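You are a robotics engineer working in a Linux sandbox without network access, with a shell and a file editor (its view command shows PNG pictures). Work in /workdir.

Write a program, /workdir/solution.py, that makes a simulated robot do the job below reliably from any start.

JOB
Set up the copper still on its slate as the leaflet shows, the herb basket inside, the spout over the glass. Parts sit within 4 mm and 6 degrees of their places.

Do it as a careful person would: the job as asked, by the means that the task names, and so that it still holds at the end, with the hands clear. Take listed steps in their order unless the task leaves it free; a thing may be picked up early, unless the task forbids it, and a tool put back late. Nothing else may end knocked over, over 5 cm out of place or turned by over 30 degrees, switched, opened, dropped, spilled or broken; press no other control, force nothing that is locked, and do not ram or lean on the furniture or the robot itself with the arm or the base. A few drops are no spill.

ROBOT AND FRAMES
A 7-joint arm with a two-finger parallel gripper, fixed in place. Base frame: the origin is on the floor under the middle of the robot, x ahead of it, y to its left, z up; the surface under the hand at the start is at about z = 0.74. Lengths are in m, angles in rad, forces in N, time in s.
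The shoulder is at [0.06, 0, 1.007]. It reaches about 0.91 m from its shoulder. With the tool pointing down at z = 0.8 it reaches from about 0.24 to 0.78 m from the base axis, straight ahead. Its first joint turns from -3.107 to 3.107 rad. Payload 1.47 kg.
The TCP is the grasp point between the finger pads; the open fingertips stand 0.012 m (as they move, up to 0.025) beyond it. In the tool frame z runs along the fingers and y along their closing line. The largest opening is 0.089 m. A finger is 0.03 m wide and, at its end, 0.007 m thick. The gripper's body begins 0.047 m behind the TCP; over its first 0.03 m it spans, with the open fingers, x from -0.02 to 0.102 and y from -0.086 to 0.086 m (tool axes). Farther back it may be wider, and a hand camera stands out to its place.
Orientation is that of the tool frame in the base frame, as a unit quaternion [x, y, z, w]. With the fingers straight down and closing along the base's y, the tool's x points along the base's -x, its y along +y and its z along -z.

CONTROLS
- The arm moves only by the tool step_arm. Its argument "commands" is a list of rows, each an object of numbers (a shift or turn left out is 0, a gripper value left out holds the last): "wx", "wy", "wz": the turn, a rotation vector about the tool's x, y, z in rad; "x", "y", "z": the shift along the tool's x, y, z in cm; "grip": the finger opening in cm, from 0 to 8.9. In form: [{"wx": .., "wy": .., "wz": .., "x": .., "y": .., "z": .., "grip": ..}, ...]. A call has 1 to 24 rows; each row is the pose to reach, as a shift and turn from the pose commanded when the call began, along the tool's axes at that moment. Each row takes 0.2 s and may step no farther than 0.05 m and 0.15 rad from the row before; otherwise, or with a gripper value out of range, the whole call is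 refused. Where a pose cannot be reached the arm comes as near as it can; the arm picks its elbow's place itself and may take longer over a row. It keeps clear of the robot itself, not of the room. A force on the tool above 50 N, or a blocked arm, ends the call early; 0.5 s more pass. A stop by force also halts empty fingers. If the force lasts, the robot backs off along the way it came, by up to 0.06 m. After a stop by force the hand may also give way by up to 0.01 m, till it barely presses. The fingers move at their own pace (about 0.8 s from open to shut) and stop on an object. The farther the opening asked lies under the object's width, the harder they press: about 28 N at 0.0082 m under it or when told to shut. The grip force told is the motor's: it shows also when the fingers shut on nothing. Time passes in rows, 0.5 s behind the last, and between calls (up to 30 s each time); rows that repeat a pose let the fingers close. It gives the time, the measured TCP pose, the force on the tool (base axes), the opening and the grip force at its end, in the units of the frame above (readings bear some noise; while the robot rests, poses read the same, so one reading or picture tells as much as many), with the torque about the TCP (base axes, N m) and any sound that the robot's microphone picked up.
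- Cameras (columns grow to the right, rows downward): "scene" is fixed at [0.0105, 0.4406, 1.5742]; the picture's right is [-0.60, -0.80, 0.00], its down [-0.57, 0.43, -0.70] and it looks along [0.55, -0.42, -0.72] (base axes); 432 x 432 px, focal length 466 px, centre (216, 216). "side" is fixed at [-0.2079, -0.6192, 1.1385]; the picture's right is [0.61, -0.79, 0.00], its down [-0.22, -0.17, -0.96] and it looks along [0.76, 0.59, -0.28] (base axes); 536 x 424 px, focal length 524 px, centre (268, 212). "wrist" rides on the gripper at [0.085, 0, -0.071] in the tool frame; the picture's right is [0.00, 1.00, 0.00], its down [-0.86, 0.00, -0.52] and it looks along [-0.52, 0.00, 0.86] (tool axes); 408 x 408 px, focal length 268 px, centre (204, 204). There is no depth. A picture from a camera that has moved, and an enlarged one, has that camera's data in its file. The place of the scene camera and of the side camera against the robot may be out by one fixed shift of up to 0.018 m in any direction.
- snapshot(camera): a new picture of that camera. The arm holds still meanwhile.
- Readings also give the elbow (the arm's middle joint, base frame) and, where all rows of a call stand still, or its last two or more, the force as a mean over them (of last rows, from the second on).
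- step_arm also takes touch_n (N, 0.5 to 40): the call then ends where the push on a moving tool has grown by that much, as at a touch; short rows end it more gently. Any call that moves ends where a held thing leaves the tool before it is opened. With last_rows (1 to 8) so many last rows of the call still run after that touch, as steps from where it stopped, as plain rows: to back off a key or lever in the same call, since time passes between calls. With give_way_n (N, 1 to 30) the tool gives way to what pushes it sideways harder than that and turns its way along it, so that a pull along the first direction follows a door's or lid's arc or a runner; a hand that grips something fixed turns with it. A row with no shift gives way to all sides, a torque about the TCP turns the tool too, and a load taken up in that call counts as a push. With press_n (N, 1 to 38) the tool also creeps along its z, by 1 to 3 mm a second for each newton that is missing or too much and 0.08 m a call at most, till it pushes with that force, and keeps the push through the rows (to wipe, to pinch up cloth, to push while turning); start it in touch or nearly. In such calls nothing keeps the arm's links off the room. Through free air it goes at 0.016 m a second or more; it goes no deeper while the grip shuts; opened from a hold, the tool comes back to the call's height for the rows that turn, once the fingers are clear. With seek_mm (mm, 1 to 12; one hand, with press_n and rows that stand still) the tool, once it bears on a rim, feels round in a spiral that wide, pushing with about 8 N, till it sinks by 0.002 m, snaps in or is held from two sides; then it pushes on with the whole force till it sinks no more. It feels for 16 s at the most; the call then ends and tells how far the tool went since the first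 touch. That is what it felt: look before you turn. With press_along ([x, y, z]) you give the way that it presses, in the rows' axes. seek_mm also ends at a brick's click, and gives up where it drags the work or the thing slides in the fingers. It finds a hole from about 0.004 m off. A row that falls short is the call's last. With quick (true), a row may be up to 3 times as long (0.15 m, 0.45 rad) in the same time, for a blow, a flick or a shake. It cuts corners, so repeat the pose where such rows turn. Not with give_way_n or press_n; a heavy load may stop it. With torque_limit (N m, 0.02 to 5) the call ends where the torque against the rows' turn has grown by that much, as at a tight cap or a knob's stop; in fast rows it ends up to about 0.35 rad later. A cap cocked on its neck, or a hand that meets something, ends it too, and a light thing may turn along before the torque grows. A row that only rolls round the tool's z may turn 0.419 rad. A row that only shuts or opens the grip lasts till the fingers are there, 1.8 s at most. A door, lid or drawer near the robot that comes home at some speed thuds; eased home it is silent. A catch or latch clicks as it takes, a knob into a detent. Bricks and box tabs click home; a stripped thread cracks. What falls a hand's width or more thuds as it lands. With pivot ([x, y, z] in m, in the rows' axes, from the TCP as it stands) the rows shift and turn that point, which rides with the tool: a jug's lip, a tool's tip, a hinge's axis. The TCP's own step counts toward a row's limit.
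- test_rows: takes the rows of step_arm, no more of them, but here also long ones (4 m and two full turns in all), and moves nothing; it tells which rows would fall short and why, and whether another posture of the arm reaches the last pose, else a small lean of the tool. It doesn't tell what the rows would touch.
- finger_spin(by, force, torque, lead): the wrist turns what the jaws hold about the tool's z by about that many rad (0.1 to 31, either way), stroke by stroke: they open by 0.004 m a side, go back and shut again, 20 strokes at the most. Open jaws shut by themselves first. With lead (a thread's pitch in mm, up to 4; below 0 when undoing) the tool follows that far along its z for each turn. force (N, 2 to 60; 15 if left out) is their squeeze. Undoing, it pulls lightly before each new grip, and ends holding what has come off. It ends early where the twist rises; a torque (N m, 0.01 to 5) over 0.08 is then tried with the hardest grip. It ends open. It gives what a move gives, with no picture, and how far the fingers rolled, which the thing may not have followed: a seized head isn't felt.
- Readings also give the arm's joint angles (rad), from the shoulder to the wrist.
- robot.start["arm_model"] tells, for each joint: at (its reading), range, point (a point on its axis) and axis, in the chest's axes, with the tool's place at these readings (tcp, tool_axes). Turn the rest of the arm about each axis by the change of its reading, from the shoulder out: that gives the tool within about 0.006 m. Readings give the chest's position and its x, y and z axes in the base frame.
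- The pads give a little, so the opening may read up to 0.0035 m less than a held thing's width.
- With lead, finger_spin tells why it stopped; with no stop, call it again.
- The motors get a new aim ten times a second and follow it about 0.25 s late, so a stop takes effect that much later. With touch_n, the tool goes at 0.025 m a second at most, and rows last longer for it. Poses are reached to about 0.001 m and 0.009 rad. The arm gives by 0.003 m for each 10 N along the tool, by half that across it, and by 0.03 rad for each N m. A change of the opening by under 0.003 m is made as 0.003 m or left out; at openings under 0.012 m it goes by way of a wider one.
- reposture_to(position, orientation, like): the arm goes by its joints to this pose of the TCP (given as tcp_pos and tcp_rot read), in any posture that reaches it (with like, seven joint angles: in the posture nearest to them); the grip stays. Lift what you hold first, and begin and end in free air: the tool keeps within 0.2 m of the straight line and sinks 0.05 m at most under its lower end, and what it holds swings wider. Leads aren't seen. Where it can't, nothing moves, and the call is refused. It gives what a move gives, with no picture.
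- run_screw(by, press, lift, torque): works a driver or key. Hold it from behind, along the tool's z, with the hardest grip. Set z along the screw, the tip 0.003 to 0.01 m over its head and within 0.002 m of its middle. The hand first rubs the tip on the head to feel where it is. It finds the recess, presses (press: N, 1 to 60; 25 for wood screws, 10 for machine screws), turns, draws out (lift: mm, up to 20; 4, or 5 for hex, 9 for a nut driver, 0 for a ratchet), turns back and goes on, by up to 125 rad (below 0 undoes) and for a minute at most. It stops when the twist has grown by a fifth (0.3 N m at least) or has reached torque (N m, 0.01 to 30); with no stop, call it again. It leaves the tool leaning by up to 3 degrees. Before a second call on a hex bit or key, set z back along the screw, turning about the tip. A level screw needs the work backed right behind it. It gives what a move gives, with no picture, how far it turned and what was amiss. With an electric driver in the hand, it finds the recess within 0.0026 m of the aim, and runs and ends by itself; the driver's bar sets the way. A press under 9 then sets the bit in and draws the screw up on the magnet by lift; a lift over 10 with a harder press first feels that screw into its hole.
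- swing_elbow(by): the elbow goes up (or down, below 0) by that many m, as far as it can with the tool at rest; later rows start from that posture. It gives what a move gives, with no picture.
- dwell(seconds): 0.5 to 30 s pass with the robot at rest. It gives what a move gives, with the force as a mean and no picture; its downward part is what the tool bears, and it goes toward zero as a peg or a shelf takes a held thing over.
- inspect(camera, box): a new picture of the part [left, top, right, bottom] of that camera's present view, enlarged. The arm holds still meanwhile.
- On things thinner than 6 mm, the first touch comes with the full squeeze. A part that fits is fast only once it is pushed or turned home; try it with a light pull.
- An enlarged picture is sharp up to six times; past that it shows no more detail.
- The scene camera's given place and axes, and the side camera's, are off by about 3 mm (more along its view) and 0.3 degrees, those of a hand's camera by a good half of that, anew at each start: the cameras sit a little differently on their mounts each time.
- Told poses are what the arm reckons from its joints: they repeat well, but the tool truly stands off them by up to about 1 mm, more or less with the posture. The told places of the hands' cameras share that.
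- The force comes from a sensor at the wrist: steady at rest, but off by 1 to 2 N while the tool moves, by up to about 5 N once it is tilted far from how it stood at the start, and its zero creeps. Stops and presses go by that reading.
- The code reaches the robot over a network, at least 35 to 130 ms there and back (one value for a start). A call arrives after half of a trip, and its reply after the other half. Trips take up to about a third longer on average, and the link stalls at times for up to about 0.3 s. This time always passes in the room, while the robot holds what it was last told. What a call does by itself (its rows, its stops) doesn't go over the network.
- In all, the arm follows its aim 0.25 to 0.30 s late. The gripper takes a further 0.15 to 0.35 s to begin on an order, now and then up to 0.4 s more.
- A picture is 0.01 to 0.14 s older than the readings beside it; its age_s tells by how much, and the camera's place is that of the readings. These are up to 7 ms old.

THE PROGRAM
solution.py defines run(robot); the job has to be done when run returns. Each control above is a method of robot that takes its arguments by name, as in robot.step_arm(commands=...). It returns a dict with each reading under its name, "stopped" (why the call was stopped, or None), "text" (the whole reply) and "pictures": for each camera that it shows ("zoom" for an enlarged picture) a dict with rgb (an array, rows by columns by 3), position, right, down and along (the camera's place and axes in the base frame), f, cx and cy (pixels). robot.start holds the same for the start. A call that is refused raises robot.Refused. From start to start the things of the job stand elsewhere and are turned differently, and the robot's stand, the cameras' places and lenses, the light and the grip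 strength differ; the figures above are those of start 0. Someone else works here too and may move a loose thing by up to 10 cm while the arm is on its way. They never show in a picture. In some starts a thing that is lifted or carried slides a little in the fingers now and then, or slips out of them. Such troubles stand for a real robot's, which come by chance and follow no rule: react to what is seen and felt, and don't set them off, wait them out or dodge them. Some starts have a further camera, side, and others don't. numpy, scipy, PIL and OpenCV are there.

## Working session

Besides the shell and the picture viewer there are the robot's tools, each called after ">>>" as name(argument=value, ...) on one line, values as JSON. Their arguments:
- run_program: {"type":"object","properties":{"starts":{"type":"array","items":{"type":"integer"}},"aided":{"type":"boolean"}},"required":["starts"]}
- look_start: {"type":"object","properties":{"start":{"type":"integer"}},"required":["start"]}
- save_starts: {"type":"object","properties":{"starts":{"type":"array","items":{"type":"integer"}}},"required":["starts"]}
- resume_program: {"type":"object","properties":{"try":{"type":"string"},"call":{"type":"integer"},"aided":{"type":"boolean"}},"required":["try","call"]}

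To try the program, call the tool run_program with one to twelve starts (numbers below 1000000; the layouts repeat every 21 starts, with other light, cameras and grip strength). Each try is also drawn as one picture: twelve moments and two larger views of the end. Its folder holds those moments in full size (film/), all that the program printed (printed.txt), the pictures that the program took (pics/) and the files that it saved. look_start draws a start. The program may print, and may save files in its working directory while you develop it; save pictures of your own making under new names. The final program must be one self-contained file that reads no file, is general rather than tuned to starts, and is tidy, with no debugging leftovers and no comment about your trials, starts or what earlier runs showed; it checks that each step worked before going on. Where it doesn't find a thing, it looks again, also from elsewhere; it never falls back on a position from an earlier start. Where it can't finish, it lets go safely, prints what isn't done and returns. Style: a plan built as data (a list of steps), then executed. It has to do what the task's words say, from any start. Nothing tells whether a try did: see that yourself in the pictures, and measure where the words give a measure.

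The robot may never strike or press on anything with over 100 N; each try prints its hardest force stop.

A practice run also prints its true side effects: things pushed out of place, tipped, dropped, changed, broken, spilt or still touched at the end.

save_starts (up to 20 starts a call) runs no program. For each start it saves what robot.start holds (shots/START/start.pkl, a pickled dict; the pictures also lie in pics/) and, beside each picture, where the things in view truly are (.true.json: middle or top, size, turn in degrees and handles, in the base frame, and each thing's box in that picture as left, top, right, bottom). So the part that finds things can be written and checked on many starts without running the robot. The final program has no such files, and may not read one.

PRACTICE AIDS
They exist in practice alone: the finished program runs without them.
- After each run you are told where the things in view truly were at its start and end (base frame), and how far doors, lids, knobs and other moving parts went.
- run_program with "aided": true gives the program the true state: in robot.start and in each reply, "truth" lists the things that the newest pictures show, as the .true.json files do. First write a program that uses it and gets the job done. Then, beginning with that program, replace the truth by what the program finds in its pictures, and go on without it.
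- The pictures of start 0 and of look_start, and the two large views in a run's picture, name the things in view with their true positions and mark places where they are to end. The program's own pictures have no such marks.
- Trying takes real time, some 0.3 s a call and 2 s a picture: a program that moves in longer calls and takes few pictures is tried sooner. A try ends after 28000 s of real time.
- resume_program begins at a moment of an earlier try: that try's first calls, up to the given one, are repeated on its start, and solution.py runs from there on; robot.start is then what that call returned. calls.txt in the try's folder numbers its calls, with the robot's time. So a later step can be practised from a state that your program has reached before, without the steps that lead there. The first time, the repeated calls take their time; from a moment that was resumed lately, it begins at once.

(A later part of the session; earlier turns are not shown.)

```bash
cd /workdir && cat src/m3.py src/m4.py
```

```text
from m2 import *
# ---------------------------------------------------------------- the arm

SHOULDER = np.array([0.06, 0, 0])
HAND_DOWN = np.diag([1.0, -1, -1])
MOST_TWIST = 160 * DEGREE


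class Mishap(Exception):
    """Something went wrong that another go may mend."""


def station(tool):
    """Bearing, radius and height of the tool, and against the bearing its twist and tilt (x, y)."""
    x, y, z = tool[:3, 3] - SHOULDER
    bearing = np.arctan2(y, x)
    axes = turn(-Z * bearing) @ tool[:3, :3] @ HAND_DOWN
    tilt = turn_vector(axes @ turn(-Z * heading(axes)))[:2]
    return np.array([bearing, np.hypot(x, y), z, heading(axes), *tilt])


def tool_at(bearing, radius, height, twist=0.0, tilt_x=0.0, tilt_y=0.0):
    return pose(SHOULDER + [radius * np.cos(bearing), radius * np.sin(bearing), height],
                turn(Z * bearing) @ turn([tilt_x, tilt_y, 0]) @ turn(Z * twist) @ HAND_DOWN)


def apart(a, b):
    """Distance and angle between two poses."""
    return np.linalg.norm(b[:3, 3] - a[:3, 3]), np.linalg.norm(turn_vector(b[:3, :3] @ a[:3, :3].T))


def line(a, b, pace):
    """Poses on the straight way from a to b."""
    twist = np.r_[b[:3, 3] - a[:3, 3], turn_vector(b[:3, :3] @ a[:3, :3].T)]
    distance, angle = apart(a, b)
    count = int(max(distance / pace, angle / 0.06)) + 1
    return [nudged(a, twist * k / count, a[:3, 3]) for k in range(1, count + 1)]


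def arc(a, b, pace):
    """Poses on the way round the shoulder between two stations."""
    change = abs(b - a)
    distance = np.linalg.norm(change[:3] * [max(a[1], b[1]), 1, 1])
    tilt = max(np.linalg.norm(a[4:]), np.linalg.norm(b[4:]))
    angle = np.hypot(b[0] + b[3] - a[0] - a[3], np.linalg.norm(change[4:]) + change[0] * tilt)
    count = int(max(distance / pace, angle / 0.12)) + 1
    return [tool_at(*(a + (b - a) * k / count)) for k in range(1, count + 1)]


def backed(tool, distance):
    return shifted(tool, -tool[:3, 2] * distance)


class Arm:
    """Moves the robot, keeps its latest readings and tells which poses it can take."""

    def __init__(self, robot):
        self.robot = robot
        model, chest = robot.start['arm_model'], np.array(robot.start['chest position'])
        self.model_joints = np.array(model['at'])
        self.model_pivots = np.array(model['point']) + chest
        self.model_axes = unit(np.array(model['axis']))
        self.model_tool = pose(np.array(model['tcp']) + chest,
                               Rotation.from_matrix(np.array(model['tool_axes']).T).as_matrix())
        self.lowest, self.highest = (np.array(model['range']) + [0.1, -0.1]).T
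        self.lowest[3] = 0.68  # keeps the elbow short of straight
        self.note(robot.start)

    def note(self, reply):
        self.tool = pose(reply['tcp_pos'], Rotation.from_quat(reply['tcp_rot']).as_matrix())
        self.joints = np.array(reply['joint angles'])
        self.opening = reply['width']
        self.force = np.array(reply['wrist_force'])
        return reply.get('stopped')

    def forward(self, joints):
        """The tool's pose, and a point and the direction of each joint's axis."""
        motion, pivots, axes = np.eye(4), [], []
        for pivot, axis, angle in zip(self.model_pivots, self.model_axes, joints - self.model_joints):
            pivots.append(carry(motion, pivot))
            axes.append(motion[:3, :3] @ axis)
            R = turn(axis * angle)
            motion = motion @ pose(pivot - R @ pivot, R)
        return motion @ self.model_tool, np.array(pivots), np.array(axes)

    def solve(self, tool):
        """Joint angles with the elbow up that reach the pose, or None."""
        bearing, _, _, twist, _, _ = station(tool)
        if abs(twist) > MOST_TWIST:
            return None
        joints = np.array([bearing, 0.3, 0, 1.6, 0, 1.3, -twist])
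        ease = np.array([1, 1, 0.3, 1, 1, 1, 1])
        misses = [np.inf] * 3
        while True:
            now, pivots, axes = self.forward(joints)
            miss = np.r_[tool[:3, 3] - now[:3, 3], 0.3 * turn_vector(tool[:3, :3] @ now[:3, :3].T)]
            misses.append(np.linalg.norm(miss))
            if misses[-1] < 0.5 * MM:
                return joints
            if misses[-1] > 0.8 * misses[-4]:
                return None
            J = np.vstack([np.cross(axes, now[:3, 3] - pivots).T, 0.3 * axes.T]) * ease
            change = ease * (J.T @ np.linalg.solve(J @ J.T + 1e-4 * np.eye(6), miss))
            joints = np.clip(joints + change * min(1, 0.5 / abs(change).max()), self.lowest, self.highest)

    def follow(self, poses, **options):
        """Goes through the poses; tells why it stopped short, if it did."""
        for first in range(0, len(poses), 24):
            rows = []
            for target in poses[first:first + 24]:
                step = inverse(self.tool) @ target
                values = np.r_[step[:3, 3] * 100, turn_vector(step[:3, :3])]
                rows.append(dict(zip(('x', 'y', 'z', 'wx', 'wy', 'wz'), values.tolist())))
            stopped = self.note(self.robot.step_arm(commands=rows, **options))
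            if stopped:
                return stopped
            if apart(self.tool, target)[0] > 8 * MM:
                return 'the arm fell short of its aim'
        return None

    def move(self, poses, **options):
        stopped = self.follow(poses, **options)
        if stopped:
            raise Mishap(stopped)

    def settle(self, target):
        """Makes up the small miss that a move leaves."""
        for _ in range(3):
            distance, angle = apart(self.tool, target)
            if distance > 0.2 * MM or angle > 0.003:
                self.move(line(self.tool, target, 5 * MM))

    def reposture(self, target):
        self.note(self.robot.reposture_to(
            position=target[:3, 3].tolist(), like=self.solve(target).tolist(),
            orientation=Rotation.from_matrix(target[:3, :3]).as_quat().tolist()))

    def set_opening(self, opening):
        self.note(self.robot.step_arm(commands=[{'grip': float(np.clip(opening, 0, WIDEST)) * 100}]))

    def rest(self):
        self.note(self.robot.dwell(seconds=0.5))
from m3 import *
# ---------------------------------------------------------------- measuring in pictures

EDGE_CONTRAST = 0.03
EDGE_NOISE = 0.6 * MM
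BY_CHANCE = 0.25
BATCH = 100
REACHES = np.array([2.0, 1.3, 0.8, 0.5, 0.5]) * MM

# Log tones against the table's (brightness, red over green, green over blue) and their spreads.
COLOURS = {
    'brass': ((-0.50, 0.13, 0.35), (0.40, 0.07, 0.14)),
    'copper': ((-0.65, 0.37, 0.28), (0.45, 0.13, 0.10)),
    'wood': ((-0.88, 0.21, 0.18), (0.25, 0.07, 0.07)),
    'glass': ((-0.26, -0.08, 0.062), (0.22, 0.04, 0.032)),
    'herb': ((-0.63, -0.09, 0.19), (0.25, 0.05, 0.09)),
    'iron': ((-0.88, 0.0, 0.0), (0.28, 0.035, 0.035)),
    'slate': ((-0.80, -0.01, -0.04), (0.22, 0.04, 0.04)),
    'steel': ((-0.15, 0.0, 0.0), (0.45, 0.04, 0.04)),
    'pale': ((0.05, 0.01, 0.02), (0.40, 0.04, 0.05)),
    'paper': ((-0.10, 0.02, 0.03), (0.25, 0.04, 0.04)),
    'red': ((-0.30, 0.30, 0.02), (0.50, 0.30, 0.10)),
}


def sample(image, pixels):
    pixels = pixels.astype(np.float32)
    return cv2.remap(image, pixels[..., 0], pixels[..., 1], cv2.INTER_LINEAR)


class View:
    """A picture of the hand's camera, with the things that may stand in its way."""

    def __init__(self, picture, camera, screens):
        self.rgb = np.asarray(picture['rgb'])
        self.camera, self.screens = camera, screens
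        self.f = picture['f']
        self.centre = np.array([picture['cx'], picture['cy']]) - 0.5
        self.size = np.array(self.rgb.shape[1::-1])
        self.tone = cv2.GaussianBlur(np.log(self.rgb.astype(np.float32) + 25), (0, 0), 0.7)
        self.edge_fields = {}

    @property
    def eye(self):
        return self.camera[:3, 3]

    def project(self, points):
        local = (points - self.eye) @ self.camera[:3, :3]
        return self.centre + self.f * local[..., :2] / np.maximum(local[..., 2:], 1e-3)

    def scale(self, point):
        """Pixels to the metre at the point."""
        return self.f / max((point - self.eye) @ self.camera[:3, 2], 0.02)

    def shows(self, thing, points):
        """Which of a thing's points lie in the picture, hidden by no other thing."""
        pixels = self.project(points)
        shown = ((pixels > 4) & (pixels < self.size - 5)).all(1)
        for screen in self.screens:
            if screen.name != thing.name and shown.any():
                shown[shown] = ~screen.hides(points[shown], self.eye)
        return shown

    def edges(self, thing, spacing, marks_only=False):
        """The thing's edges as they should show: points, their pixels and the normals there."""
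        points, directions = thing.shape.edges(carry(inverse(thing.pose), self.eye), spacing, marks_only)
        points, directions = carry(thing.pose, points), directions @ thing.pose[:3, :3].T
        shown = self.shows(thing, points)
        points, directions = points[shown], directions[shown]
        pixels = self.project(points)
        along = unit(self.project(points + directions * 0.1 * MM) - pixels)
        return points, pixels, along[:, ::-1] * [1, -1]

    def likeness(self, colour, table_tone):
        """How well each pixel suits the colour, from 0 to 1; 'detail' is steel that is rich in edges."""
        if colour == 'detail':
            edges = cv2.GaussianBlur(np.linalg.norm(self.edge_field(0), axis=-1), (0, 0), 2)
            return self.likeness('steel', table_tone) * edges ** 2
        red, green, blue = np.moveaxis(self.tone - table_tone, -1, 0)
        mean, spread = COLOURS[colour]
        off = (np.dstack([(red + green + blue) / 3, red - green, green - blue]) - mean) / spread
        return np.exp(-0.25 * (off ** 2).sum(-1)).astype(np.float32)

    def edge_field(self, blur):
        """Edge strength (0 to 1) times the cosine and the sine of twice the edge's direction."""
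        blur = round(max(blur, 0.5) * 2) / 2
        if blur not in self.edge_fields:
            gx, gy = (cv2.Sobel(self.tone, cv2.CV_32F, *order, scale=1 / 8) for order in ((1, 0), (0, 1)))
            xx, yy, xy = (gx * gx).sum(-1), (gy * gy).sum(-1), (gx * gy).sum(-1)
            both = np.dstack([xx - yy, 2 * xy]) / (xx + yy + EDGE_CONTRAST ** 2)[..., None]
            both = cv2.GaussianBlur(both, (0, 0), blur) * np.hypot(1, blur / 1.2)
            both /= np.hypot(1, np.linalg.norm(both, axis=-1, keepdims=True))
            self.edge_fields[blur] = both.astype(np.float32)
        return self.edge_fields[blur]

    def edge_offsets(self, pixels, normals, reach):
        """For each pixel, how far along its normal the picture's edge lies, and how clear it is."""
        steps = np.arange(-reach - 1.5, reach + 1.6, 0.5)
        along = normals[:, ::-1] * [1, -1]
        across = pixels[:, None] + steps[None, :, None] * normals[:, None]
        tones = sum(sample(self.tone, across + k * along[:, None]) for k in (-2, -1, 0, 1, 2)) / 5
        slope, steps = np.linalg.norm(tones[:, 2:] - tones[:, :-2], axis=-1), steps[2:-2]
        left, middle, right = slope[:, :-2], slope[:, 1:-1], slope[:, 2:]
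        clear = middle ** 2 / (middle ** 2 + EDGE_CONTRAST ** 2)
        merit = np.where((middle >= left) & (middle > right), clear, 0)
        merit = merit * np.sqrt(middle) * np.exp(-0.5 * (steps / (0.5 * reach)) ** 2)
        best = np.arange(len(pixels)), merit.argmax(1)
        bend = np.maximum(2 * middle[best] - left[best] - right[best], 1e-6)
        offsets = steps[best[1]] + np.clip(0.25 * (right[best] - left[best]) / bend, -0.5, 0.5)
        return offsets, np.where(merit[best] > 0, clear[best], 0)

    def edge_terms(self, thing, pivot, reach):
        """Linear terms of a fit: rows by twist about the pivot, misses (in metres) and weights."""
        scale = self.scale(thing.middle)
        points, pixels, normals = self.edges(thing, np.clip(8 / scale, 1 * MM, 6 * MM))
        if not len(points):
            return np.zeros((0, 6)), np.zeros(0), np.zeros(0)
        reach = max(reach * scale, 2.0)
        offsets, clear = self.edge_offsets(pixels, normals, reach)
        moves = [self.project(points + axis * 1e-5) - pixels for axis in (X, Y, Z)]
        pull = np.stack([(move * normals).sum(1) for move in moves], 1) / (1e-5 * scale)
        weights = clear * np.maximum(1 - (offsets / reach) ** 2, 0) ** 2
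        return np.c_[pull, np.cross(points - pivot, pull)], offsets / scale, weights


# A twist is a shift and a turn (six numbers); a motion is the matrix that moves a pose by it.

def shift_by(vector):
    return np.r_[vector, 0, 0, 0]


def turn_by(vector):
    return np.r_[0, 0, 0, vector]


def motion_of(twist, pivot):
    return nudged(np.eye(4), twist, pivot)


def twist_grid(*ranges):
    """All sums of the given twists: each range is (twist, how many times either way)."""
    counts = np.array(list(itertools.product(*(range(-n, n + 1) for _, n in ranges))), float)
    return counts @ np.array([twist for twist, _ in ranges])


def doubled(normals):
    return np.c_[normals[:, 0] ** 2 - normals[:, 1] ** 2, 2 * normals[:, 0] * normals[:, 1]]


def displaced(points, twists, pivot):
    """The points as each of the twists moves them."""
    turns = Rotation.from_rotvec(twists[:, 3:]).as_matrix()
    return (points - pivot) @ turns.transpose(0, 2, 1) + (pivot + twists[:, None, :3])


def agreement(things, views, twists, pivot, grain, by_chance=BY_CHANCE):
    """For each twist, how well it lays the things' edges on those of the views."""
    total = -1e-3 * np.linalg.norm(twists, axis=1)
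    for view, thing in itertools.product(views, things):
        points, _, normals = view.edges(thing, min(thing.shape.radius / 12, 4 * grain))
        field = view.edge_field(0.6 * grain * view.scale(pivot))
        for first in range(0, len(twists) if len(points) else 0, BATCH):
            some = slice(first, first + BATCH)
            seen = sample(field, view.project(displaced(points, twists[some], pivot)))
            total[some] += (seen * doubled(normals)).sum((1, 2)) - by_chance * len(points)
    return total


def search(things, views, twists, pivot, grain):
    """The motion of the twist that agrees best with the views."""
    return motion_of(twists[agreement(things, views, twists, pivot, grain).argmax()], pivot)


def best_spin(thing, views, doubt=1e-5):
    """The motion about its own axis that best explains the legs, spout or needle of a round thing.

    Each degree of it has to explain so many (doubt) more points of their edges."""
    shape = thing.shape
    if not (shape.round and shape.period):
        return np.eye(4)
    angles = wrapped(np.arange(0, shape.period, 4 * DEGREE), shape.period)
    motions = [motion_of(turn_by(thing.pose[:3, 2] * angle), thing.pose[:3, 3]) for angle in angles]
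    total = -doubt * abs(angles) / DEGREE
    for view, (k, motion) in itertools.product(views, enumerate(motions)):
        scale = view.scale(thing.middle)
        _, pixels, normals = view.edges(thing.moved(motion), 4 / scale, marks_only=True)
        if len(pixels):
            seen = sample(view.edge_field(0.02 * shape.radius * scale), pixels[None])[0]
            total[k] += ((seen * doubled(normals)).sum(1) - BY_CHANCE).sum()
    return motions[total.argmax()]


def least_squares(rows, misses, weights, amounts):
    """Improves the amounts, each of which is likely to lie within 1 of zero."""
    weighted = rows.T * weights / EDGE_NOISE ** 2
    return amounts + np.linalg.solve(weighted @ rows + np.eye(len(amounts)), weighted @ misses - amounts)


def refine(things, views, freedom, pivot, start=np.eye(4)):
    """Fits the things as one body. freedom lists twists, each as large as that error is likely.

    Gives their motion and the share of their edges that the pictures confirm."""
    freedom, amounts, motion = np.array(freedom), np.zeros(len(freedom)), start
    pivot = carry(start, pivot)
    for reach in REACHES:
        terms = [view.edge_terms(thing.moved(motion), pivot, reach) for view in views for thing in things]
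        rows, misses, weights = (np.concatenate(column) for column in zip(*terms))
        if len(weights) < 15:
            return start, 0.0
        amounts = least_squares(rows @ freedom.T, misses, weights, amounts)
        motion = motion_of(amounts @ freedom, pivot) @ start
    return motion, weights.mean() / things[0].shape.clarity


def on_table(shift, angle):
    """The freedom of something that stands on a level surface."""
    return [shift_by(X * shift), shift_by(Y * shift), turn_by(Z * angle)]


def any_way(shift, angle):
    return [shift_by(axis * shift) for axis in (X, Y, Z)] + [turn_by(axis * angle) for axis in (X, Y, Z)]


def sighted(thing, view):
    """The thing as it seems to stand to a camera that may sit amiss, and the share of its edges seen."""
    pivot, ray = thing.middle, unit(thing.middle - view.eye)
    twists = twist_grid((shift_by(X * MM), 7), (shift_by(Y * MM), 7), (shift_by(ray * 2 * MM), 5),
                        (turn_by(Z * 0.5 * DEGREE), 2))
    motion = search([thing], [view], twists, pivot, MM)
    for _ in range(2):
        motion, share = refine([thing], [view], any_way(3 * MM, 0.3 * DEGREE), pivot, motion)
    return thing.moved(motion), share


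def calibrate(first, sightings):
    """Finds a standing thing's pose and the camera's error on its mount, from views of several sides.

    Each sighting is a view and the thing as it seems to stand in that view."""
    own, spread = np.array(on_table(10 * MM, 2 * DEGREE)), np.r_[2 * MM, 2 * MM, 5 * MM, [0.2 * DEGREE] * 3]
    terms = []
    for view, thing in sightings:
        rows, misses, weights = view.edge_terms(thing, view.eye, 0)
        motion, axes = thing.pose @ inverse(first.pose), view.camera[:3, :3]
        misses += rows @ np.r_[carry(motion, view.eye) - view.eye, turn_vector(motion[:3, :3])]
        by_mount = -np.c_[rows[:, :3] @ axes, rows[:, 3:] @ axes] * spread
        rows[:, 3:] += np.cross(view.eye - first.middle, rows[:, :3])
        terms.append((np.c_[rows @ own.T, by_mount], misses, weights * 0.05))  # a view errs as a whole
    amounts = least_squares(*(np.concatenate(column) for column in zip(*terms)), np.zeros(9))
    return motion_of(amounts[:3] @ own, first.middle) @ first.pose, motion_of(amounts[3:] * spread, np.zeros(3))
```

```bash
cd /workdir && cat src/m5.py src/m6.py; cat src/t_load.py src/tl.sh src/tail.py
```

```text
from m4 import *
# ---------------------------------------------------------------- planning grasps and ways

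FAR = 50 * MM
HOVER = 70 * MM
LIFT = 25 * MM
TIGHTEST = 1.5 * MM
GOOD_ENOUGH = 1.1  # a search ends where its cost cannot fall by more


class Grip:
    """A round stretch of a part for the fingers: its width, and the two points (x, z) of its axis
    down to which the pads may reach from above and from below. The axis crosses slanted pads by the
    corner that leads along it, or, where it lies close over the table, by the corner that trails."""

    def __init__(self, width, low, high, trailing=False):
        self.off_centre = 11.5 * MM if trailing else -9 * MM
        self.width = width * MM
        self.low, self.high = np.insert(np.array([low, high], float), 1, 0, axis=1) * MM
        self.axis = unit(self.high - self.low)
        self.opening = min(self.width + 12 * MM, WIDEST)

    def grasps(self, part, grain):
        """Tool poses that take the part here, so many degrees apart, each with how shallow it is (0 to 3)."""
        axis = part.pose[:3, :3] @ self.axis
        across = unit(np.cross(axis, Z)) if abs(axis[2]) < 0.99 else part.pose[:3, 1]
        ends = (self.low, axis), (self.high, -axis)
        for azimuth, tilt, (end, back) in itertools.product(range(0, 360, grain), range(-75, 76, grain), ends):
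            y = turn(axis * azimuth * DEGREE) @ across
            z = turn(y * tilt * DEGREE) @ unit(y * y[2] - Z)
            x = np.cross(y, z)
            if abs(y[2]) < 0.55 and back @ z < 0.6:
                corner = z * fingertip(self.width) - x * 15 * MM * np.sign(back @ x)
                for shallow in range(4):
                    crossing = z * (fingertip(self.width) - (9 - 2 * shallow) * MM)
                    crossing += x * np.clip(4 * back @ x, -1, 1) * self.off_centre
                    on_pad = crossing + back * ((corner - crossing) @ back - 2 * shallow * MM)
                    yield pose(carry(part.pose, end) - on_pad, np.c_[x, y, z]), shallow


# All but the first grip of a part serve only when it has fallen.
GRIPS = {
    'burner': [Grip(39.7, (0, 10), (0, 14))],
    'glass': [Grip(41.2, (0, 28), (0, 40))],
    'trivet': [Grip(84.3, (0, 41), (0, 53))],
    'boiler': [Grip(50, (0, 68), (0, 75)), Grip(70.6, (0, 0), (0, 8))],
    'basket': [Grip(12, (0, 41), (0, 52)), Grip(41.3, (0, 3), (0, 30))],
    'dome': [Grip(19, (0, 57), (0, 70)), Grip(57.8, (0, 0), (0, 13)), Grip(71.5, (0, 18), (0, 40))],
    'pot': [Grip(56.5, (0, 55), (0, 60))],
    'pipe': [Grip(10, (45, 78.2), (75, 72.3)), Grip(10, (120, 20), (120, 47)),
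             Grip(14, (0, 61), (0, 92), trailing=True), Grip(14, (0, 76), (0, 106), trailing=True),
             Grip(10, (120, -18), (120, 12), trailing=True)],
    'thermometer': [Grip(29.7, (0, 21), (0, 29.5)), Grip(5.2, (0, 3), (0, 16))],
}


@dataclass
class Destination:
    """The poses in which a part may be put down somewhere; on a seat, also its step and its depth."""
    poses: np.ndarray
    step: object = None
    depth: float = 0.0


def ranked(scored):
    """The items of pairs (score, item), the best first."""
    return [item for _, item in sorted(scored, key=lambda pair: -pair[0])]


def gap(body, things, least=FAR):
    """The distance from the body to the nearest of the things, if it is less than least."""
    for thing in things:
        if np.linalg.norm(thing.middle - body.middle) < thing.shape.radius + body.shape.radius + least:
            points = carry(inverse(body.pose) @ thing.pose, thing.shape.points)
            points = points[((points > body.shape.low - least) & (points < body.shape.high + least)).all(1)]
            least = body.shape.distance(points).min(initial=least)
    return least


def effort(tools, opening):
    """How awkward each of the poses is for the arm; endless where the hand would meet the table."""
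    T = np.moveaxis(tools, 0, -1)
    twist = wrapped(np.arctan2(T[1, 0] + T[0, 1], T[0, 0] - T[1, 1]) - np.arctan2(T[1, 3], T[0, 3] - SHOULDER[0]))
    tilt = np.arccos(np.clip(-T[2, 2], -1, 1))
    lowest = T[2, 3] + (hand_corners(round(opening / MM)) @ T[2, :3]).min(0)
    possible = (lowest > TABLE + TIGHTEST) & (abs(twist) < MOST_TWIST) & (tilt < 88 * DEGREE)
    return np.where(possible, (tilt / (20 * DEGREE)) ** 2 + (twist / (110 * DEGREE)) ** 2, np.inf)


def crowding(room):
    return (6 * MM / room) ** 2 if room > TIGHTEST else np.inf


def settled(shape, axes, point):
    """The pose with those axes in which the shape touches the table below the point."""
    T = pose(point - axes @ shape.middle, axes)
    return shifted(T, Z * (TABLE - carry(T, shape.points)[:, 2].min()))


def at_rest(thing):
    """The thing set upright, and on the table, as far as it is nearly so."""
    shape, T = thing.shape, thing.pose
    if lean(T) < 3 * DEGREE:
        T = upright(thing.middle, heading(T)) @ pose(-shape.middle)
    lowered = settled(shape, T[:3, :3], thing.middle)
    return replace(thing, pose=lowered if abs(lowered[2, 3] - T[2, 3]) < 3 * MM else T)


def alike(T, period):
    """The pose turned about its z axis by all multiples of the period (0: by any turn)."""
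    return T @ [upright((0, 0, 0), yaw) for yaw in np.arange(0, FULL_TURN - 1e-6, period or 15 * DEGREE)]


def nearest_alike(T, goal, period):
    """Of the poses alike to the goal, the one that is the least turn from T."""
    yaw = heading(inverse(goal) @ T)
    return goal @ upright((0, 0, 0), yaw - wrapped(yaw, period) if period else yaw)


class Planner:
    """Finds grasps and ways that the arm can reach and that keep clear of the known things."""

    def __init__(self, arm, things):
        self.arm, self.things = arm, things

    def others(self, name):
        return [thing for thing in self.things.values() if thing.name != name]

    def room(self, tools, opening, things, load=None, least=FAR):
        """The least gap that hand, forearm and load (in the tool's frame) leave; below 0 if out of reach."""
        for tool in tools:
            bodies = [hand(tool, opening), Thing('camera', CAMERA_SHAPE, tool)]
            for body in bodies + ([load.moved(tool)] if load else []):
                least = min(least, body.points[:, 2].min() - TABLE)
                least = gap(body, things, least) if least > 0 else least
            joints = self.arm.solve(tool) if least > 0 else None
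            if joints is None:
                return -1.0
            elbow, _, wrist, flange = self.arm.forward(joints)[1][3:]
            forearm = np.r_[between(elbow, wrist, 0.03), between(wrist, flange, 0.03)]
            clear = [thing.distance(forearm).min() for thing in things] + [forearm[:, 2].min() - TABLE]
            least = min(least, min(clear) - 0.06)
        return least

    def station_room(self, part, grip, tool, rise):
        """The room to come with open fingers, shut them at the tool's pose and rise with the part."""
        others = self.others(part.name)
        least = self.room([tool, shifted(tool, Z * rise)], grip.width, others, least=15 * MM)
        return self.room([backed(tool, d) for d in np.linspace(0, HOVER, 5)], grip.opening, others, least=least)

    @staticmethod
    def fits(part, grip, tool):
        """Whether the hand meets the part with enough of both pads, and with nothing else."""
        pads = [carry(tool, PAD + (0, side * grip.width / 2, fingertip(grip.width))) for side in (-1, 1)]
        bearing = min((part.distance(pad) < 2 * MM).sum() for pad in pads)
        return bearing > 14 and gap(hand(tool, grip.width + 2 * MM), [part]) > 0.1 * MM and all(
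            min(gap(body, [part]) for body in (hand(at, grip.opening), Thing('camera', CAMERA_SHAPE, at))) > TIGHTEST
            for at in (backed(tool, d) for d in np.linspace(0, HOVER, 8)))

    def goal(self, part, grip, grasp, destination, most=np.inf, slack=0.0):
        """The best of the destination's poses for a grasp (the tool in the part's frame), with its cost."""
        best, efforts = None, effort(destination.poses @ grasp, grip.opening)
        for k in efforts.argsort()[:24 if destination.step else 8]:
            if efforts[k] >= most - GOOD_ENOUGH:
                break
            goal = destination.poses[k]
            cost = efforts[k] + crowding(self.station_room(part, grip, goal @ grasp, destination.depth + LIFT) + slack)
            if cost < most:
                best, most = goal, cost
        return best, most

    def grasp(self, part, destination, grain):
        """The best grip and grasp that bring the part to the destination, or None."""
        options = []
        spout = part.pose[:3, 0] * (part.name == 'pot')  # should face the camera, which sits along the tool's x
        for rank, grip in enumerate(GRIPS[part.name]):
            tools, shallows = map(np.array, zip(*grip.grasps(part, grain)))
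            costs = effort(tools, grip.opening) + 0.3 * shallows ** 2 + 10 * bool(rank) + 2 * (1 - tools[:, :3, 0] @ spout)
            for cost, tool in zip(costs[costs < np.inf], tools[costs < np.inf]):
                grasp = inverse(part.pose) @ tool
                options.append((cost + effort(destination.poses @ grasp, grip.opening).min(initial=np.inf), cost, grip, grasp))
        best, least = None, np.inf
        for hope, cost, grip, grasp in sorted(options, key=lambda option: option[0]):
            if hope >= 0.9 * least - GOOD_ENOUGH:
                break
            crowded = crowding(self.station_room(part, grip, part.pose @ grasp, LIFT))
            if hope + crowded < least and self.fits(part, grip, part.pose @ grasp):
                goal, more = self.goal(part, grip, grasp, destination, least - cost - crowded)
                if goal is not None:
                    best, least = (grip, grasp), cost + crowded + more
        return best

    def free_spot(self, part):
        """A place on the table with room round it and in easy reach."""
        spots = np.array([(x, y, TABLE) for x in np.arange(0.36, 0.7, 0.03) for y in np.arange(-0.42, 0.43, 0.03)])
        room = np.min([thing.distance(spots + Z * 15 * MM) for thing in self.others(part.name)], axis=0)
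        reach = np.linalg.norm((spots - SHOULDER)[:, :2], axis=1)
        cost = -np.minimum(room, 0.14) + 0.2 * abs(reach - 0.5) + 0.05 * np.linalg.norm(spots - part.middle, axis=1)
        return spots[cost.argmin()]

    def hanging(self, part, home):
        """The poses, turned about the socket at home, in which the rest of the part hangs free."""
        poses, points = alike(home, 0), part.shape.points
        outer = points[np.hypot(points[:, 0], points[:, 1]) > 25 * MM]
        return poses[[all(thing.distance(carry(T, outer)).min(initial=FAR) > 15 * MM
                          for thing in self.others(part.name)) for T in poses]]

    def way_out(self, load):
        """The shift that frees a load just taken: straight up, unless something hangs over it."""
        def room(aside):
            path = np.r_[between(np.zeros(3), aside + Z * LIFT, 8 * MM), between(Z * LIFT, Z * 0.1, 10 * MM) + aside]
            tools = [shifted(self.arm.tool, shift) for shift in path]
            return min(gap(body, self.others(load.name), 5 * MM)
                       for tool in tools for body in (load.moved(tool), hand(tool, self.arm.opening)))

        straight = room(np.zeros(3))
        if straight > -2 * MM:
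            return Z * LIFT
        return Z * LIFT + max([np.zeros(3), *circle(8) * 50 * MM], key=room)

    def raised(self, place, height):
        """The station at that height, drawn in till the arm reaches it."""
        place = np.r_[place[:2], height, place[3:]]
        while place[1] > 0.4 and self.arm.solve(tool_at(*place)) is None:
            place[1] -= 0.01
        return place

    def way(self, target, opening, load=None):
        """Poses that go up, over everything with room to spare, and down to the target."""
        room = functools.partial(self.room, opening=opening, things=self.others(load and load.name), load=load)
        pace, spare = (25 * MM, 20 * MM) if load else (40 * MM, 40 * MM)
        start, end = station(self.arm.tool), station(target)
        at_ends = min(TIGHTEST, room([self.arm.tool, target]) - MM)
        low, high = sorted((start[2], end[2]))
        tight = []
        for height in np.r_[np.arange(high, 1.25, 0.015), np.arange(low, high, 0.015)[::-1]]:
            up, over = self.raised(start, height), self.raised(end, height)
            rise, cross, sink = arc(start, up, pace), arc(up, over, pace), arc(over, end, pace)
            if room(rise[-1:] + cross) > spare:
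                way, least = rise + rise[-1:] + cross + cross[-1:] + sink, room(rise + sink)
                if least > at_ends:
                    return way
                tight.append((least, way))
        if not tight:
            raise Mishap('there is no free way')
        return ranked(tight)[0]

    def viewpoints(self, point, distance, mount, twists):
        """For each twist of the hand (in degrees), a free pose from which the camera looks at the point."""
        bearing = np.arctan2(point[1], point[0] - SHOULDER[0])
        for twist in twists:
            for farther, tilt in itertools.product((1, 1.3), (0, 15, 30, 45)):
                axes = tool_at(bearing, 0, 0, twist * DEGREE, tilt_y=-tilt * DEGREE)[:3, :3]
                tool = pose(point - axes @ carry(mount, Z * distance * farther), axes)
                if self.room([tool], WIDEST, self.others(None)) > 42 * MM:
                    yield tool
                    break
from m5 import *
# ---------------------------------------------------------------- finding things on the table

AREA_LOW, AREA_HIGH = np.array([0.22, -0.72]), np.array([0.96, 0.72])
COARSE_CELL = 4 * MM
FOUND = 0.18


def table_tone(views):
    spots = np.array([(x, y, TABLE) for x in np.arange(0.3, 0.8, 0.02) for y in np.arange(-0.5, 0.5, 0.02)])
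    table = Thing('table', None, None)
    return np.median(np.concatenate([
        sample(view.tone, view.project(spots)[None])[0][view.shows(table, spots)] for view in views]), axis=0)


def thinned(chosen, most):
    """The indices of at most so many of the chosen, spread without a pattern."""
    return np.random.default_rng(0).permutation(np.flatnonzero(chosen))[:most]


def facing(thing, eye, most):
    """The indices of at most so many points of the thing's skin that face the eye and that it does not hide."""
    points, normals = thing.points, thing.shape.normals @ thing.pose[:3, :3].T
    some = thinned((unit(eye - points) * normals).sum(1) > 0.35, most)
    return some[~thing.hides(points[some], eye)]


def peaks(score, cell, count, spacing):
    """The highest points of a map of the table, each as its score and place."""
    score, reach = score.copy(), int(spacing / cell) + 1
    for _ in range(count):
        i, j = np.unravel_index(score.argmax(), score.shape)
        yield score[i, j], np.r_[AREA_LOW + np.array([i, j]) * cell, 0]
        score[max(i - reach, 0):i + reach, max(j - reach, 0):j + reach] = -np.inf
< truncated lines 292-321 >
...v2.fillConvexPoly(mask, cv2.convexHull(view.project(points).astype(np.int32)), 0)
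        return cv2.erode(mask, np.ones((3, 3)))

    def layer(self, kind, height, cell, masks):
        """A map of a colour, or of edges, in the level plane at that height: the mean of the views."""
        size = tuple(((AREA_HIGH - AREA_LOW) / cell).astype(int))
        total, count = 0, 1e-3
        for view, mask in zip(self.views, masks):
            lens = np.array([[view.f, 0, view.centre[0]], [0, view.f, view.centre[1]], [0, 0, 1]])
            plane = np.c_[X * cell, Y * cell, np.r_[AREA_LOW, height] - view.eye]
            if kind == 'edge':
                field = view.edge_field(0.7 * cell * view.scale(np.r_[view.eye[:2], height]))
                c, s = doubled(unit(view.camera[None, :2, 0]))[0]
                image = field @ np.float32([[c, s], [s, -c]])
            else:
                image = self.likeness(view, kind)[..., None]
            seen = cv2.warpPerspective(np.dstack([mask, image * mask[..., None]]),
                                       lens @ view.camera[:3, :3].T @ plane, size,
                                       flags=cv2.INTER_LINEAR | cv2.WARP_INVERSE_MAP)
            total, count = total + seen[..., 1:], count + seen[..., :1]
        return (total / count).transpose(2, 1, 0)

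    def guesses(self, name):
        """The thing standing upright in its likeliest poses, if the views look straight down."""
        shape = SHAPES[name]
        cell = np.clip(shape.radius / 20, 2.5 * MM, 6 * MM)
        masks = [self.uncovered(view) for view in self.views]
        border, size = int(shape.radius / cell) + 2, ((AREA_HIGH - AREA_LOW) / cell).astype(int)

        @functools.lru_cache(maxsize=None)
        def padded(kind, level):
            layer = self.layer(kind, TABLE + level * 2 * cell, cell, masks)
            return np.pad(layer, ((0, 0), (border, border), (border, border)))

        def at(kind, point):
            i, j = np.round(point[:2] / cell).astype(int) + border
            return padded(kind, round((point[2] - TABLE) / (2 * cell)))[:, i:i + size[0], j:j + size[1]]

        thing = Thing(name, shape, settled(shape, np.eye(3), np.zeros(3)))
        edges, directions = shape.edges(shape.middle + Z, shape.radius / 15)
        level = thinned((abs(directions[:, 2]) < 0.9) & (edges[:, 2] < 0.14), 100)
        skin = facing(thing, thing.middle + Z, 1000)
        skin = skin[shape.points[skin, 2] < 0.14][:60]
        yaws = np.arange(0, shape.period or 1e-9, max(8 * MM / shape.radius, 2 * DEGREE))
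        if name == 'leaflet':
            yaws = yaws[abs(wrapped(yaws + 90 * DEGREE)) < 45 * DEGREE]  # it faces the robot
        found = []
        for yaw in yaws:
            T = upright((0, 0, 0), yaw) @ thing.pose
            normals = doubled(unit(np.cross(Z, directions[level] @ T[:3, :3].T)[:, :2])).astype(np.float32)
            edge = sum(np.tensordot(n, at('edge', p), 1) for p, n in zip(carry(T, edges[level]), normals))
            colour = sum(at(c, p)[0] for p, c in zip(carry(T, shape.points[skin]), shape.colours[skin]))
            found += [(score, Thing(name, shape, shifted(T, place)))
                      for score, place in peaks(edge * colour, cell, 3, shape.radius)]
        return distinct(ranked(found), 5)

    def patches(self, thing, most):
        """For each view and colour: the view, the colour's map and the thing's points that should show so."""
        for view in self.views:
            some = facing(thing, view.eye, most)
            points, colours = thing.points[some], thing.shape.colours[some]
            shown = view.shows(thing, points)
            for colour in sorted(set(colours[shown])):
                yield view, self.likeness(view, colour), points[shown & (colours == colour)]

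    def match(self, thing, twists, grain, by_chance=BY_CHANCE):
        """For each twist, how well it lays the thing's edges and colours on those of the views."""
        total = agreement([thing], self.views, twists, thing.middle, grain, by_chance)
        for view, likeness, points in self.patches(thing, 80):
            total += sample(likeness, view.project(displaced(points, twists, thing.middle))).sum(1)
        return total

    def rating(self, thing):
        """How well the thing's edges and colours agree with the views."""
        edges, colours = [np.zeros(20)], [np.zeros(20)]
        for view in self.views:
            _, pixels, normals = view.edges(thing, thing.shape.radius / 15)
            if len(pixels):
                edges.append((sample(view.edge_field(0), pixels[None])[0] * doubled(normals)).sum(1))
        colours += [sample(likeness, view.project(points)[None])[0]
                    for view, likeness, points in self.patches(thing, 2000)]
        return np.concatenate(edges).mean() * np.concatenate(colours).mean() / thing.shape.clarity

    def slid_home(self, thing):
        """The thing moved on its level to where it fits the views."""
        views = [view for view in self.views if view.shows(thing, thing.points[::20]).mean() > 0.2]
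        twists = twist_grid((shift_by(X * 1.5 * MM), 5), (shift_by(Y * 1.5 * MM), 5),
                            (turn_by(Z * 2 * MM / thing.shape.radius), 0 if thing.shape.round else 5))
        thing = thing.moved(search([thing], views, twists, thing.middle, 2 * MM))
        thing = thing.moved(best_spin(thing, views))
        return thing.moved(refine([thing], views, on_table(3 * MM, 3 * DEGREE), thing.middle)[0])

    def buried(self, thing):
        """Whether the thing would reach into the table or into known things."""
        points = thing.points
        clear = [points[:, 2] - TABLE] + [known.distance(points) for known in self.views[0].screens]
        return (np.min(clear, axis=0) < -3 * MM).mean() > 0.05

    def best(self, things):
        """The one of the things that rates best, if it rates as found; else None."""
        rated = [(0 if self.buried(thing) else self.rating(thing), thing) for thing in things]
        trace('find', [things[0].name], None, rated, max(score for score, _ in rated), None)
        return next(iter(ranked([pair for pair in rated if pair[0] > FOUND])), None)

    def stray_colours(self):
        """For each part, a map of where its colour shows on the table or slate, apart from known things."""
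        masks = [self.uncovered(view, bare='slate') for view in self.views]
        kinds = {name: SHAPES[name].solids[0].colour.replace('steel', 'detail') for name in GRIPS}  # the table is grey
        maps = {kind: cv2.GaussianBlur(self.layer(kind, TABLE + 15 * MM, COARSE_CELL, masks)[0], (0, 0), 3.5)
                for kind in set(kinds.values())}
        return {name: maps[kind] for name, kind in kinds.items()}

    def turned_home(self, thing):
        """The thing moved and turned any way to where it fits the views."""
        for grain in np.array([3, 3, 1.5, 0.8]) * np.clip(thing.shape.radius / 40, MM, 1.7 * MM):
            twists = twist_grid(*((twist, 1) for twist in any_way(grain, 1.5 * grain / thing.shape.radius)))
            for _ in range(4):
                step = twists[self.match(thing, twists, grain).argmax()]
                thing = thing.moved(motion_of(step, thing.middle))
                if not step.any():
                    break
            thing = thing.moved(best_spin(thing, self.views) if grain < 2 * MM else np.eye(4))
        return thing.moved(refine([thing], self.views, any_way(2 * MM, 3 * DEGREE), thing.middle)[0])

    def fallen(self, name, point, tilts):
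        """The thing in its likeliest poses near the point, from a search with each of the tilts."""
        shape, found = SHAPES[name], []
        grain = np.clip(shape.radius / 10, 3 * MM, 6 * MM)
        shifts = twist_grid((shift_by(X * grain), 7), (shift_by(Y * grain), 7), (shift_by(Z * 9 * MM), 1))
        shifts += shift_by(Z * 9 * MM)
        for tilt in tilts:
            level = shape.round and not 0.05 < lean(tilt) < 3.1
            for yaw in [0] if level else np.arange(0, 360, 15) * DEGREE:
                thing = Thing(name, shape, settled(shape, turn(Z * yaw) @ tilt[:3, :3], point))
                scores = self.match(thing, shifts, grain, by_chance=0.1)
                found.append((scores.max(), thing.moved(pose(shifts[scores.argmax(), :3]))))
        return distinct(ranked(found), 8)
import sys; sys.path.insert(0,'/workdir/src')
from dbg import *
import glob
S.trace=lambda *a:None
class J: pass
rng=np.random.default_rng(1); names=sys.argv[2:]
for f in sorted(glob.glob('/workdir/runs/01[68]*/log.pkl'))[int(sys.argv[1])::2]:
    r=f.split('/')[-2]; r='%d_%s'%(int(r[:3]),r.split('start')[1]); d=load(r); last={}
    for t in d['trace']:
        if t['what']=='load': last[t['names'][0]]=t
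    for n,t in last.items():
        if names and n not in names: continue
        v,th=view_of(d,t); p=th[n]; p.pose=ref=t['motion']@p.pose; g=GRIPS[n][0]
        if abs(t['opening']-g.width)>.003: continue
        x,y,z=t['tool'][:3,:3].T; ax=ref[:3,:3]@g.axis; pv=carry(ref,(g.low+g.high)/2); out=[]
        for tw in (np.zeros(6),np.r_[-z*4*MM,ax*5*DEGREE*rng.choice([-1,1])],np.r_[-z*2*MM+x*2*MM*rng.choice([-1,1]),y*5*DEGREE*rng.choice([-1,1])]):
            j=J(); j.things=th; j.grip=g; j.arm=J(); j.arm.tool=t['tool']; j.load=Thing(n,p.shape,inverse(t['tool'])@nudged(ref,tw,pv)); j.look=lambda *a:v; j.holding=lambda:True; j.shift=lambda names,m:Job.shift(j,names,m)
            ok=Job.check_load(j); e=turn_vector(p.pose[:3,:3]@ref[:3,:3].T)/DEGREE
            if not p.shape.period: e-=ref[:3,2]*(e@ref[:3,2])
            out.append('%.1f %.1f %d'%(np.linalg.norm(p.pose[:3,3]-ref[:3,3])/MM,np.linalg.norm(e),ok is not None))
        print(r,t['call'],n,*out,flush=True)
export OMP_NUM_THREADS=1; (python t_load.py 0 $@ > /tmp/g0.txt & python t_load.py 1 $@ > /tmp/g1.txt; wait); cat /tmp/g[01].txt | wc -l; cat /tmp/g[01].txt | awk '($4>1||$7>1||$10>1||$5>2||$8>2||$11>2||$6*$9*$12==0)' | sort -k3,3 -s

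# ======== development only
import pickle as _pickle, time as _time, traceback as _tb
np.set_printoptions(precision=2, suppress=True, linewidth=170)
_NAMES = {'burner': 'spirit burner', 'glass': 'collecting glass', 'trivet': 'iron trivet', 'boiler': 'copper boiler', 'basket': 'herb basket', 'dome': 'onion dome', 'pot': 'cooling pot', 'pipe': 'swan neck pipe', 'thermometer': 'thermometer', 'slate': 'slate still base', 'holder': 'pipe holder', 'leaflet': 'copper still leaflet'}
_LOG = []; _TRUTH = {}; _TRACE = []
_OUT = [None]
def _say(*a):
    print(*a, file=_OUT[0], flush=True)
def _true_pose(name, t):
    s = SHAPES[name]; R = turn(Z * t['yaw'] * DEGREE); c = np.array(t['centre'])
    off = {'pot': (.018, 0), 'pipe': (.06, 0), 'holder': (.085, 0), 'trivet': (0, .0033)}.get(name, (0, 0))
    p = c - R @ np.r_[off, 0]; p[2] = t['foot_top_z'][0]
    return pose(p, R)
def _true_middle(name):
    s = SHAPES[name]; return np.r_[{'pot': (.018, 0), 'pipe': (.06, 0), 'holder': (.085, 0), 'trivet': (0, .0033), 'leaflet': s.middle[:2]}.get(name, (0, 0)), s.middle[2]]
_look = Job.look
def _look2(s, *a, **k):
    v = _look(s, *a, **k); v.call = len(_LOG) - 1; v.opening = s.arm.opening; return v
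Job.look = _look2
class _Rec:
    def __init__(s, robot):
        s.r = robot; s.start = robot.start; s.Refused = robot.Refused; s.keep('start', {}, robot.start)
    def keep(s, name, kw, rep):
        for t in rep.get('truth') or []: _TRUTH[t['name']] = t
        rep = dict(rep)
        if rep.get('pictures'): rep['pictures'] = {k: {**v, 'rgb': cv2.imencode('.png', np.asarray(v['rgb'], np.uint8))[1]} for k, v in rep['pictures'].items()}
        _LOG.append((name, kw, rep))
        if rep.get('stopped') and 'touch_n' not in kw: _say('   STOP', len(_LOG) - 1, name, rep['stopped'])
        if rep.get('heard'): _say('   SOUND', len(_LOG) - 1, rep['heard'])
    def __getattr__(s, name):
        def call(**kw):
            rep = getattr(s.r, name)(**kw); s.keep(name, kw, rep); return rep
        return call
def trace(what, names, view, motion, share, job):
    out = ''
    if what == 'find':
        t = _TRUTH.get(_NAMES[names[0]]); best = max(motion, key=lambda p: p[0])[1]
        out = 'all %s leans %s' % (np.array([r[0] for r in motion]), [round(lean(r[1].pose) / DEGREE) for r in motion])
        if t: out += ' err %s yaw %.1f tilt %.0f/%s' % ((carry(best.pose, _true_middle(names[0])) - t['centre']) / MM, wrapped(heading(best.pose) - t['yaw'] * DEGREE, best.shape.period or 1e-9) / DEGREE, lean(best.pose) / DEGREE, t['tilt'])
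        motion = None
    elif what in ('study', 'seek'):
        t = _TRUTH.get(_NAMES[names[0]]); views, a, b = motion; motion = None
        out = 'true %s %s ' % (np.array(t['centre']) / MM, t['tilt']) + (str(a / MM) if what == 'study' else ' '.join('%.2f %s' % (s, p[:2] / MM) for s, p in a))
        _TRACE.append(dict(call=len(_LOG) - 1, what=what, names=names, truth=t, tone=job.tone, point=a, more=[h.pose for h in b] if what == 'study' else b, views=[(v.call, v.camera, v.screens[0].pose, v.opening) for v in views], poses={k: v.pose.copy() for k, v in job.things.items()}))
    else: th = job.things.get(names[0])
    if what in ('measure', 'load'):
        new = motion @ th.pose; R = job.arm.tool[:3, :3] if what == 'load' else np.eye(3)
        out = 'd %s r %s' % ((new[:3, 3] - th.pose[:3, 3]) @ R / MM, turn_vector(motion[:3, :3]) @ R / DEGREE)
        t = _TRUTH.get(_NAMES[names[0]])
        if t: out += ' err %s yaw %.1f tilt %.1f/%s' % ((carry(new, _true_middle(names[0])) - t['centre']) / MM, wrapped(heading(new) - t['yaw'] * DEGREE, th.shape.period or 1e-9) / DEGREE, lean(new) / DEGREE, t['tilt'])
    elif what == 'calibrate': out = '%s %s' % (motion[:3, 3] / MM, turn_vector(motion[:3, :3]) / DEGREE)
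    elif what == 'gripped': share *= 1000; out = 'station %s' % (station(job.arm.tool) / [DEGREE, 1, 1, DEGREE, DEGREE, DEGREE])
    elif motion is not None: out = str(motion)
    if what == 'MISHAP': t = _TRUTH.get(_NAMES[names[0]], {}); print(names[0], out[:60]); out += ' tcp %s w %.1f true %s %s' % (job.arm.tool[:3, 3] * 1000, job.arm.opening * 1000, t.get('centre'), t.get('tilt'))
    _say('%3d %-9s %-12s %.2f %s' % (len(_LOG) - 1, what, names[0] + '+' * (len(names) > 1), share, out))
    if view is not None: _TRACE.append(dict(call=view.call, what=what, truth=_TRUTH.get(_NAMES[names[0]]), names=list(names), camera=view.camera, motion=motion, share=share, poses={k: v.pose.copy() for k, v in job.things.items()}, tool=job.arm.tool, opening=job.arm.opening))
_run = run
def run(robot):
    t0 = _time.process_time(); _OUT[0] = open('trace.txt', 'w')
    try: _run(_Rec(robot))
    except Exception: _say(_tb.format_exc()); print(_tb.format_exc().splitlines()[-1])
    finally:
        print('calls', len(_LOG), 'cpu %.0f' % (_time.process_time() - t0), 'sim %.0f' % max(r[2].get('time', 0) for r in _LOG))
        _pickle.dump(dict(log=_LOG, trace=_TRACE), open('log.pkl', 'wb'))
```

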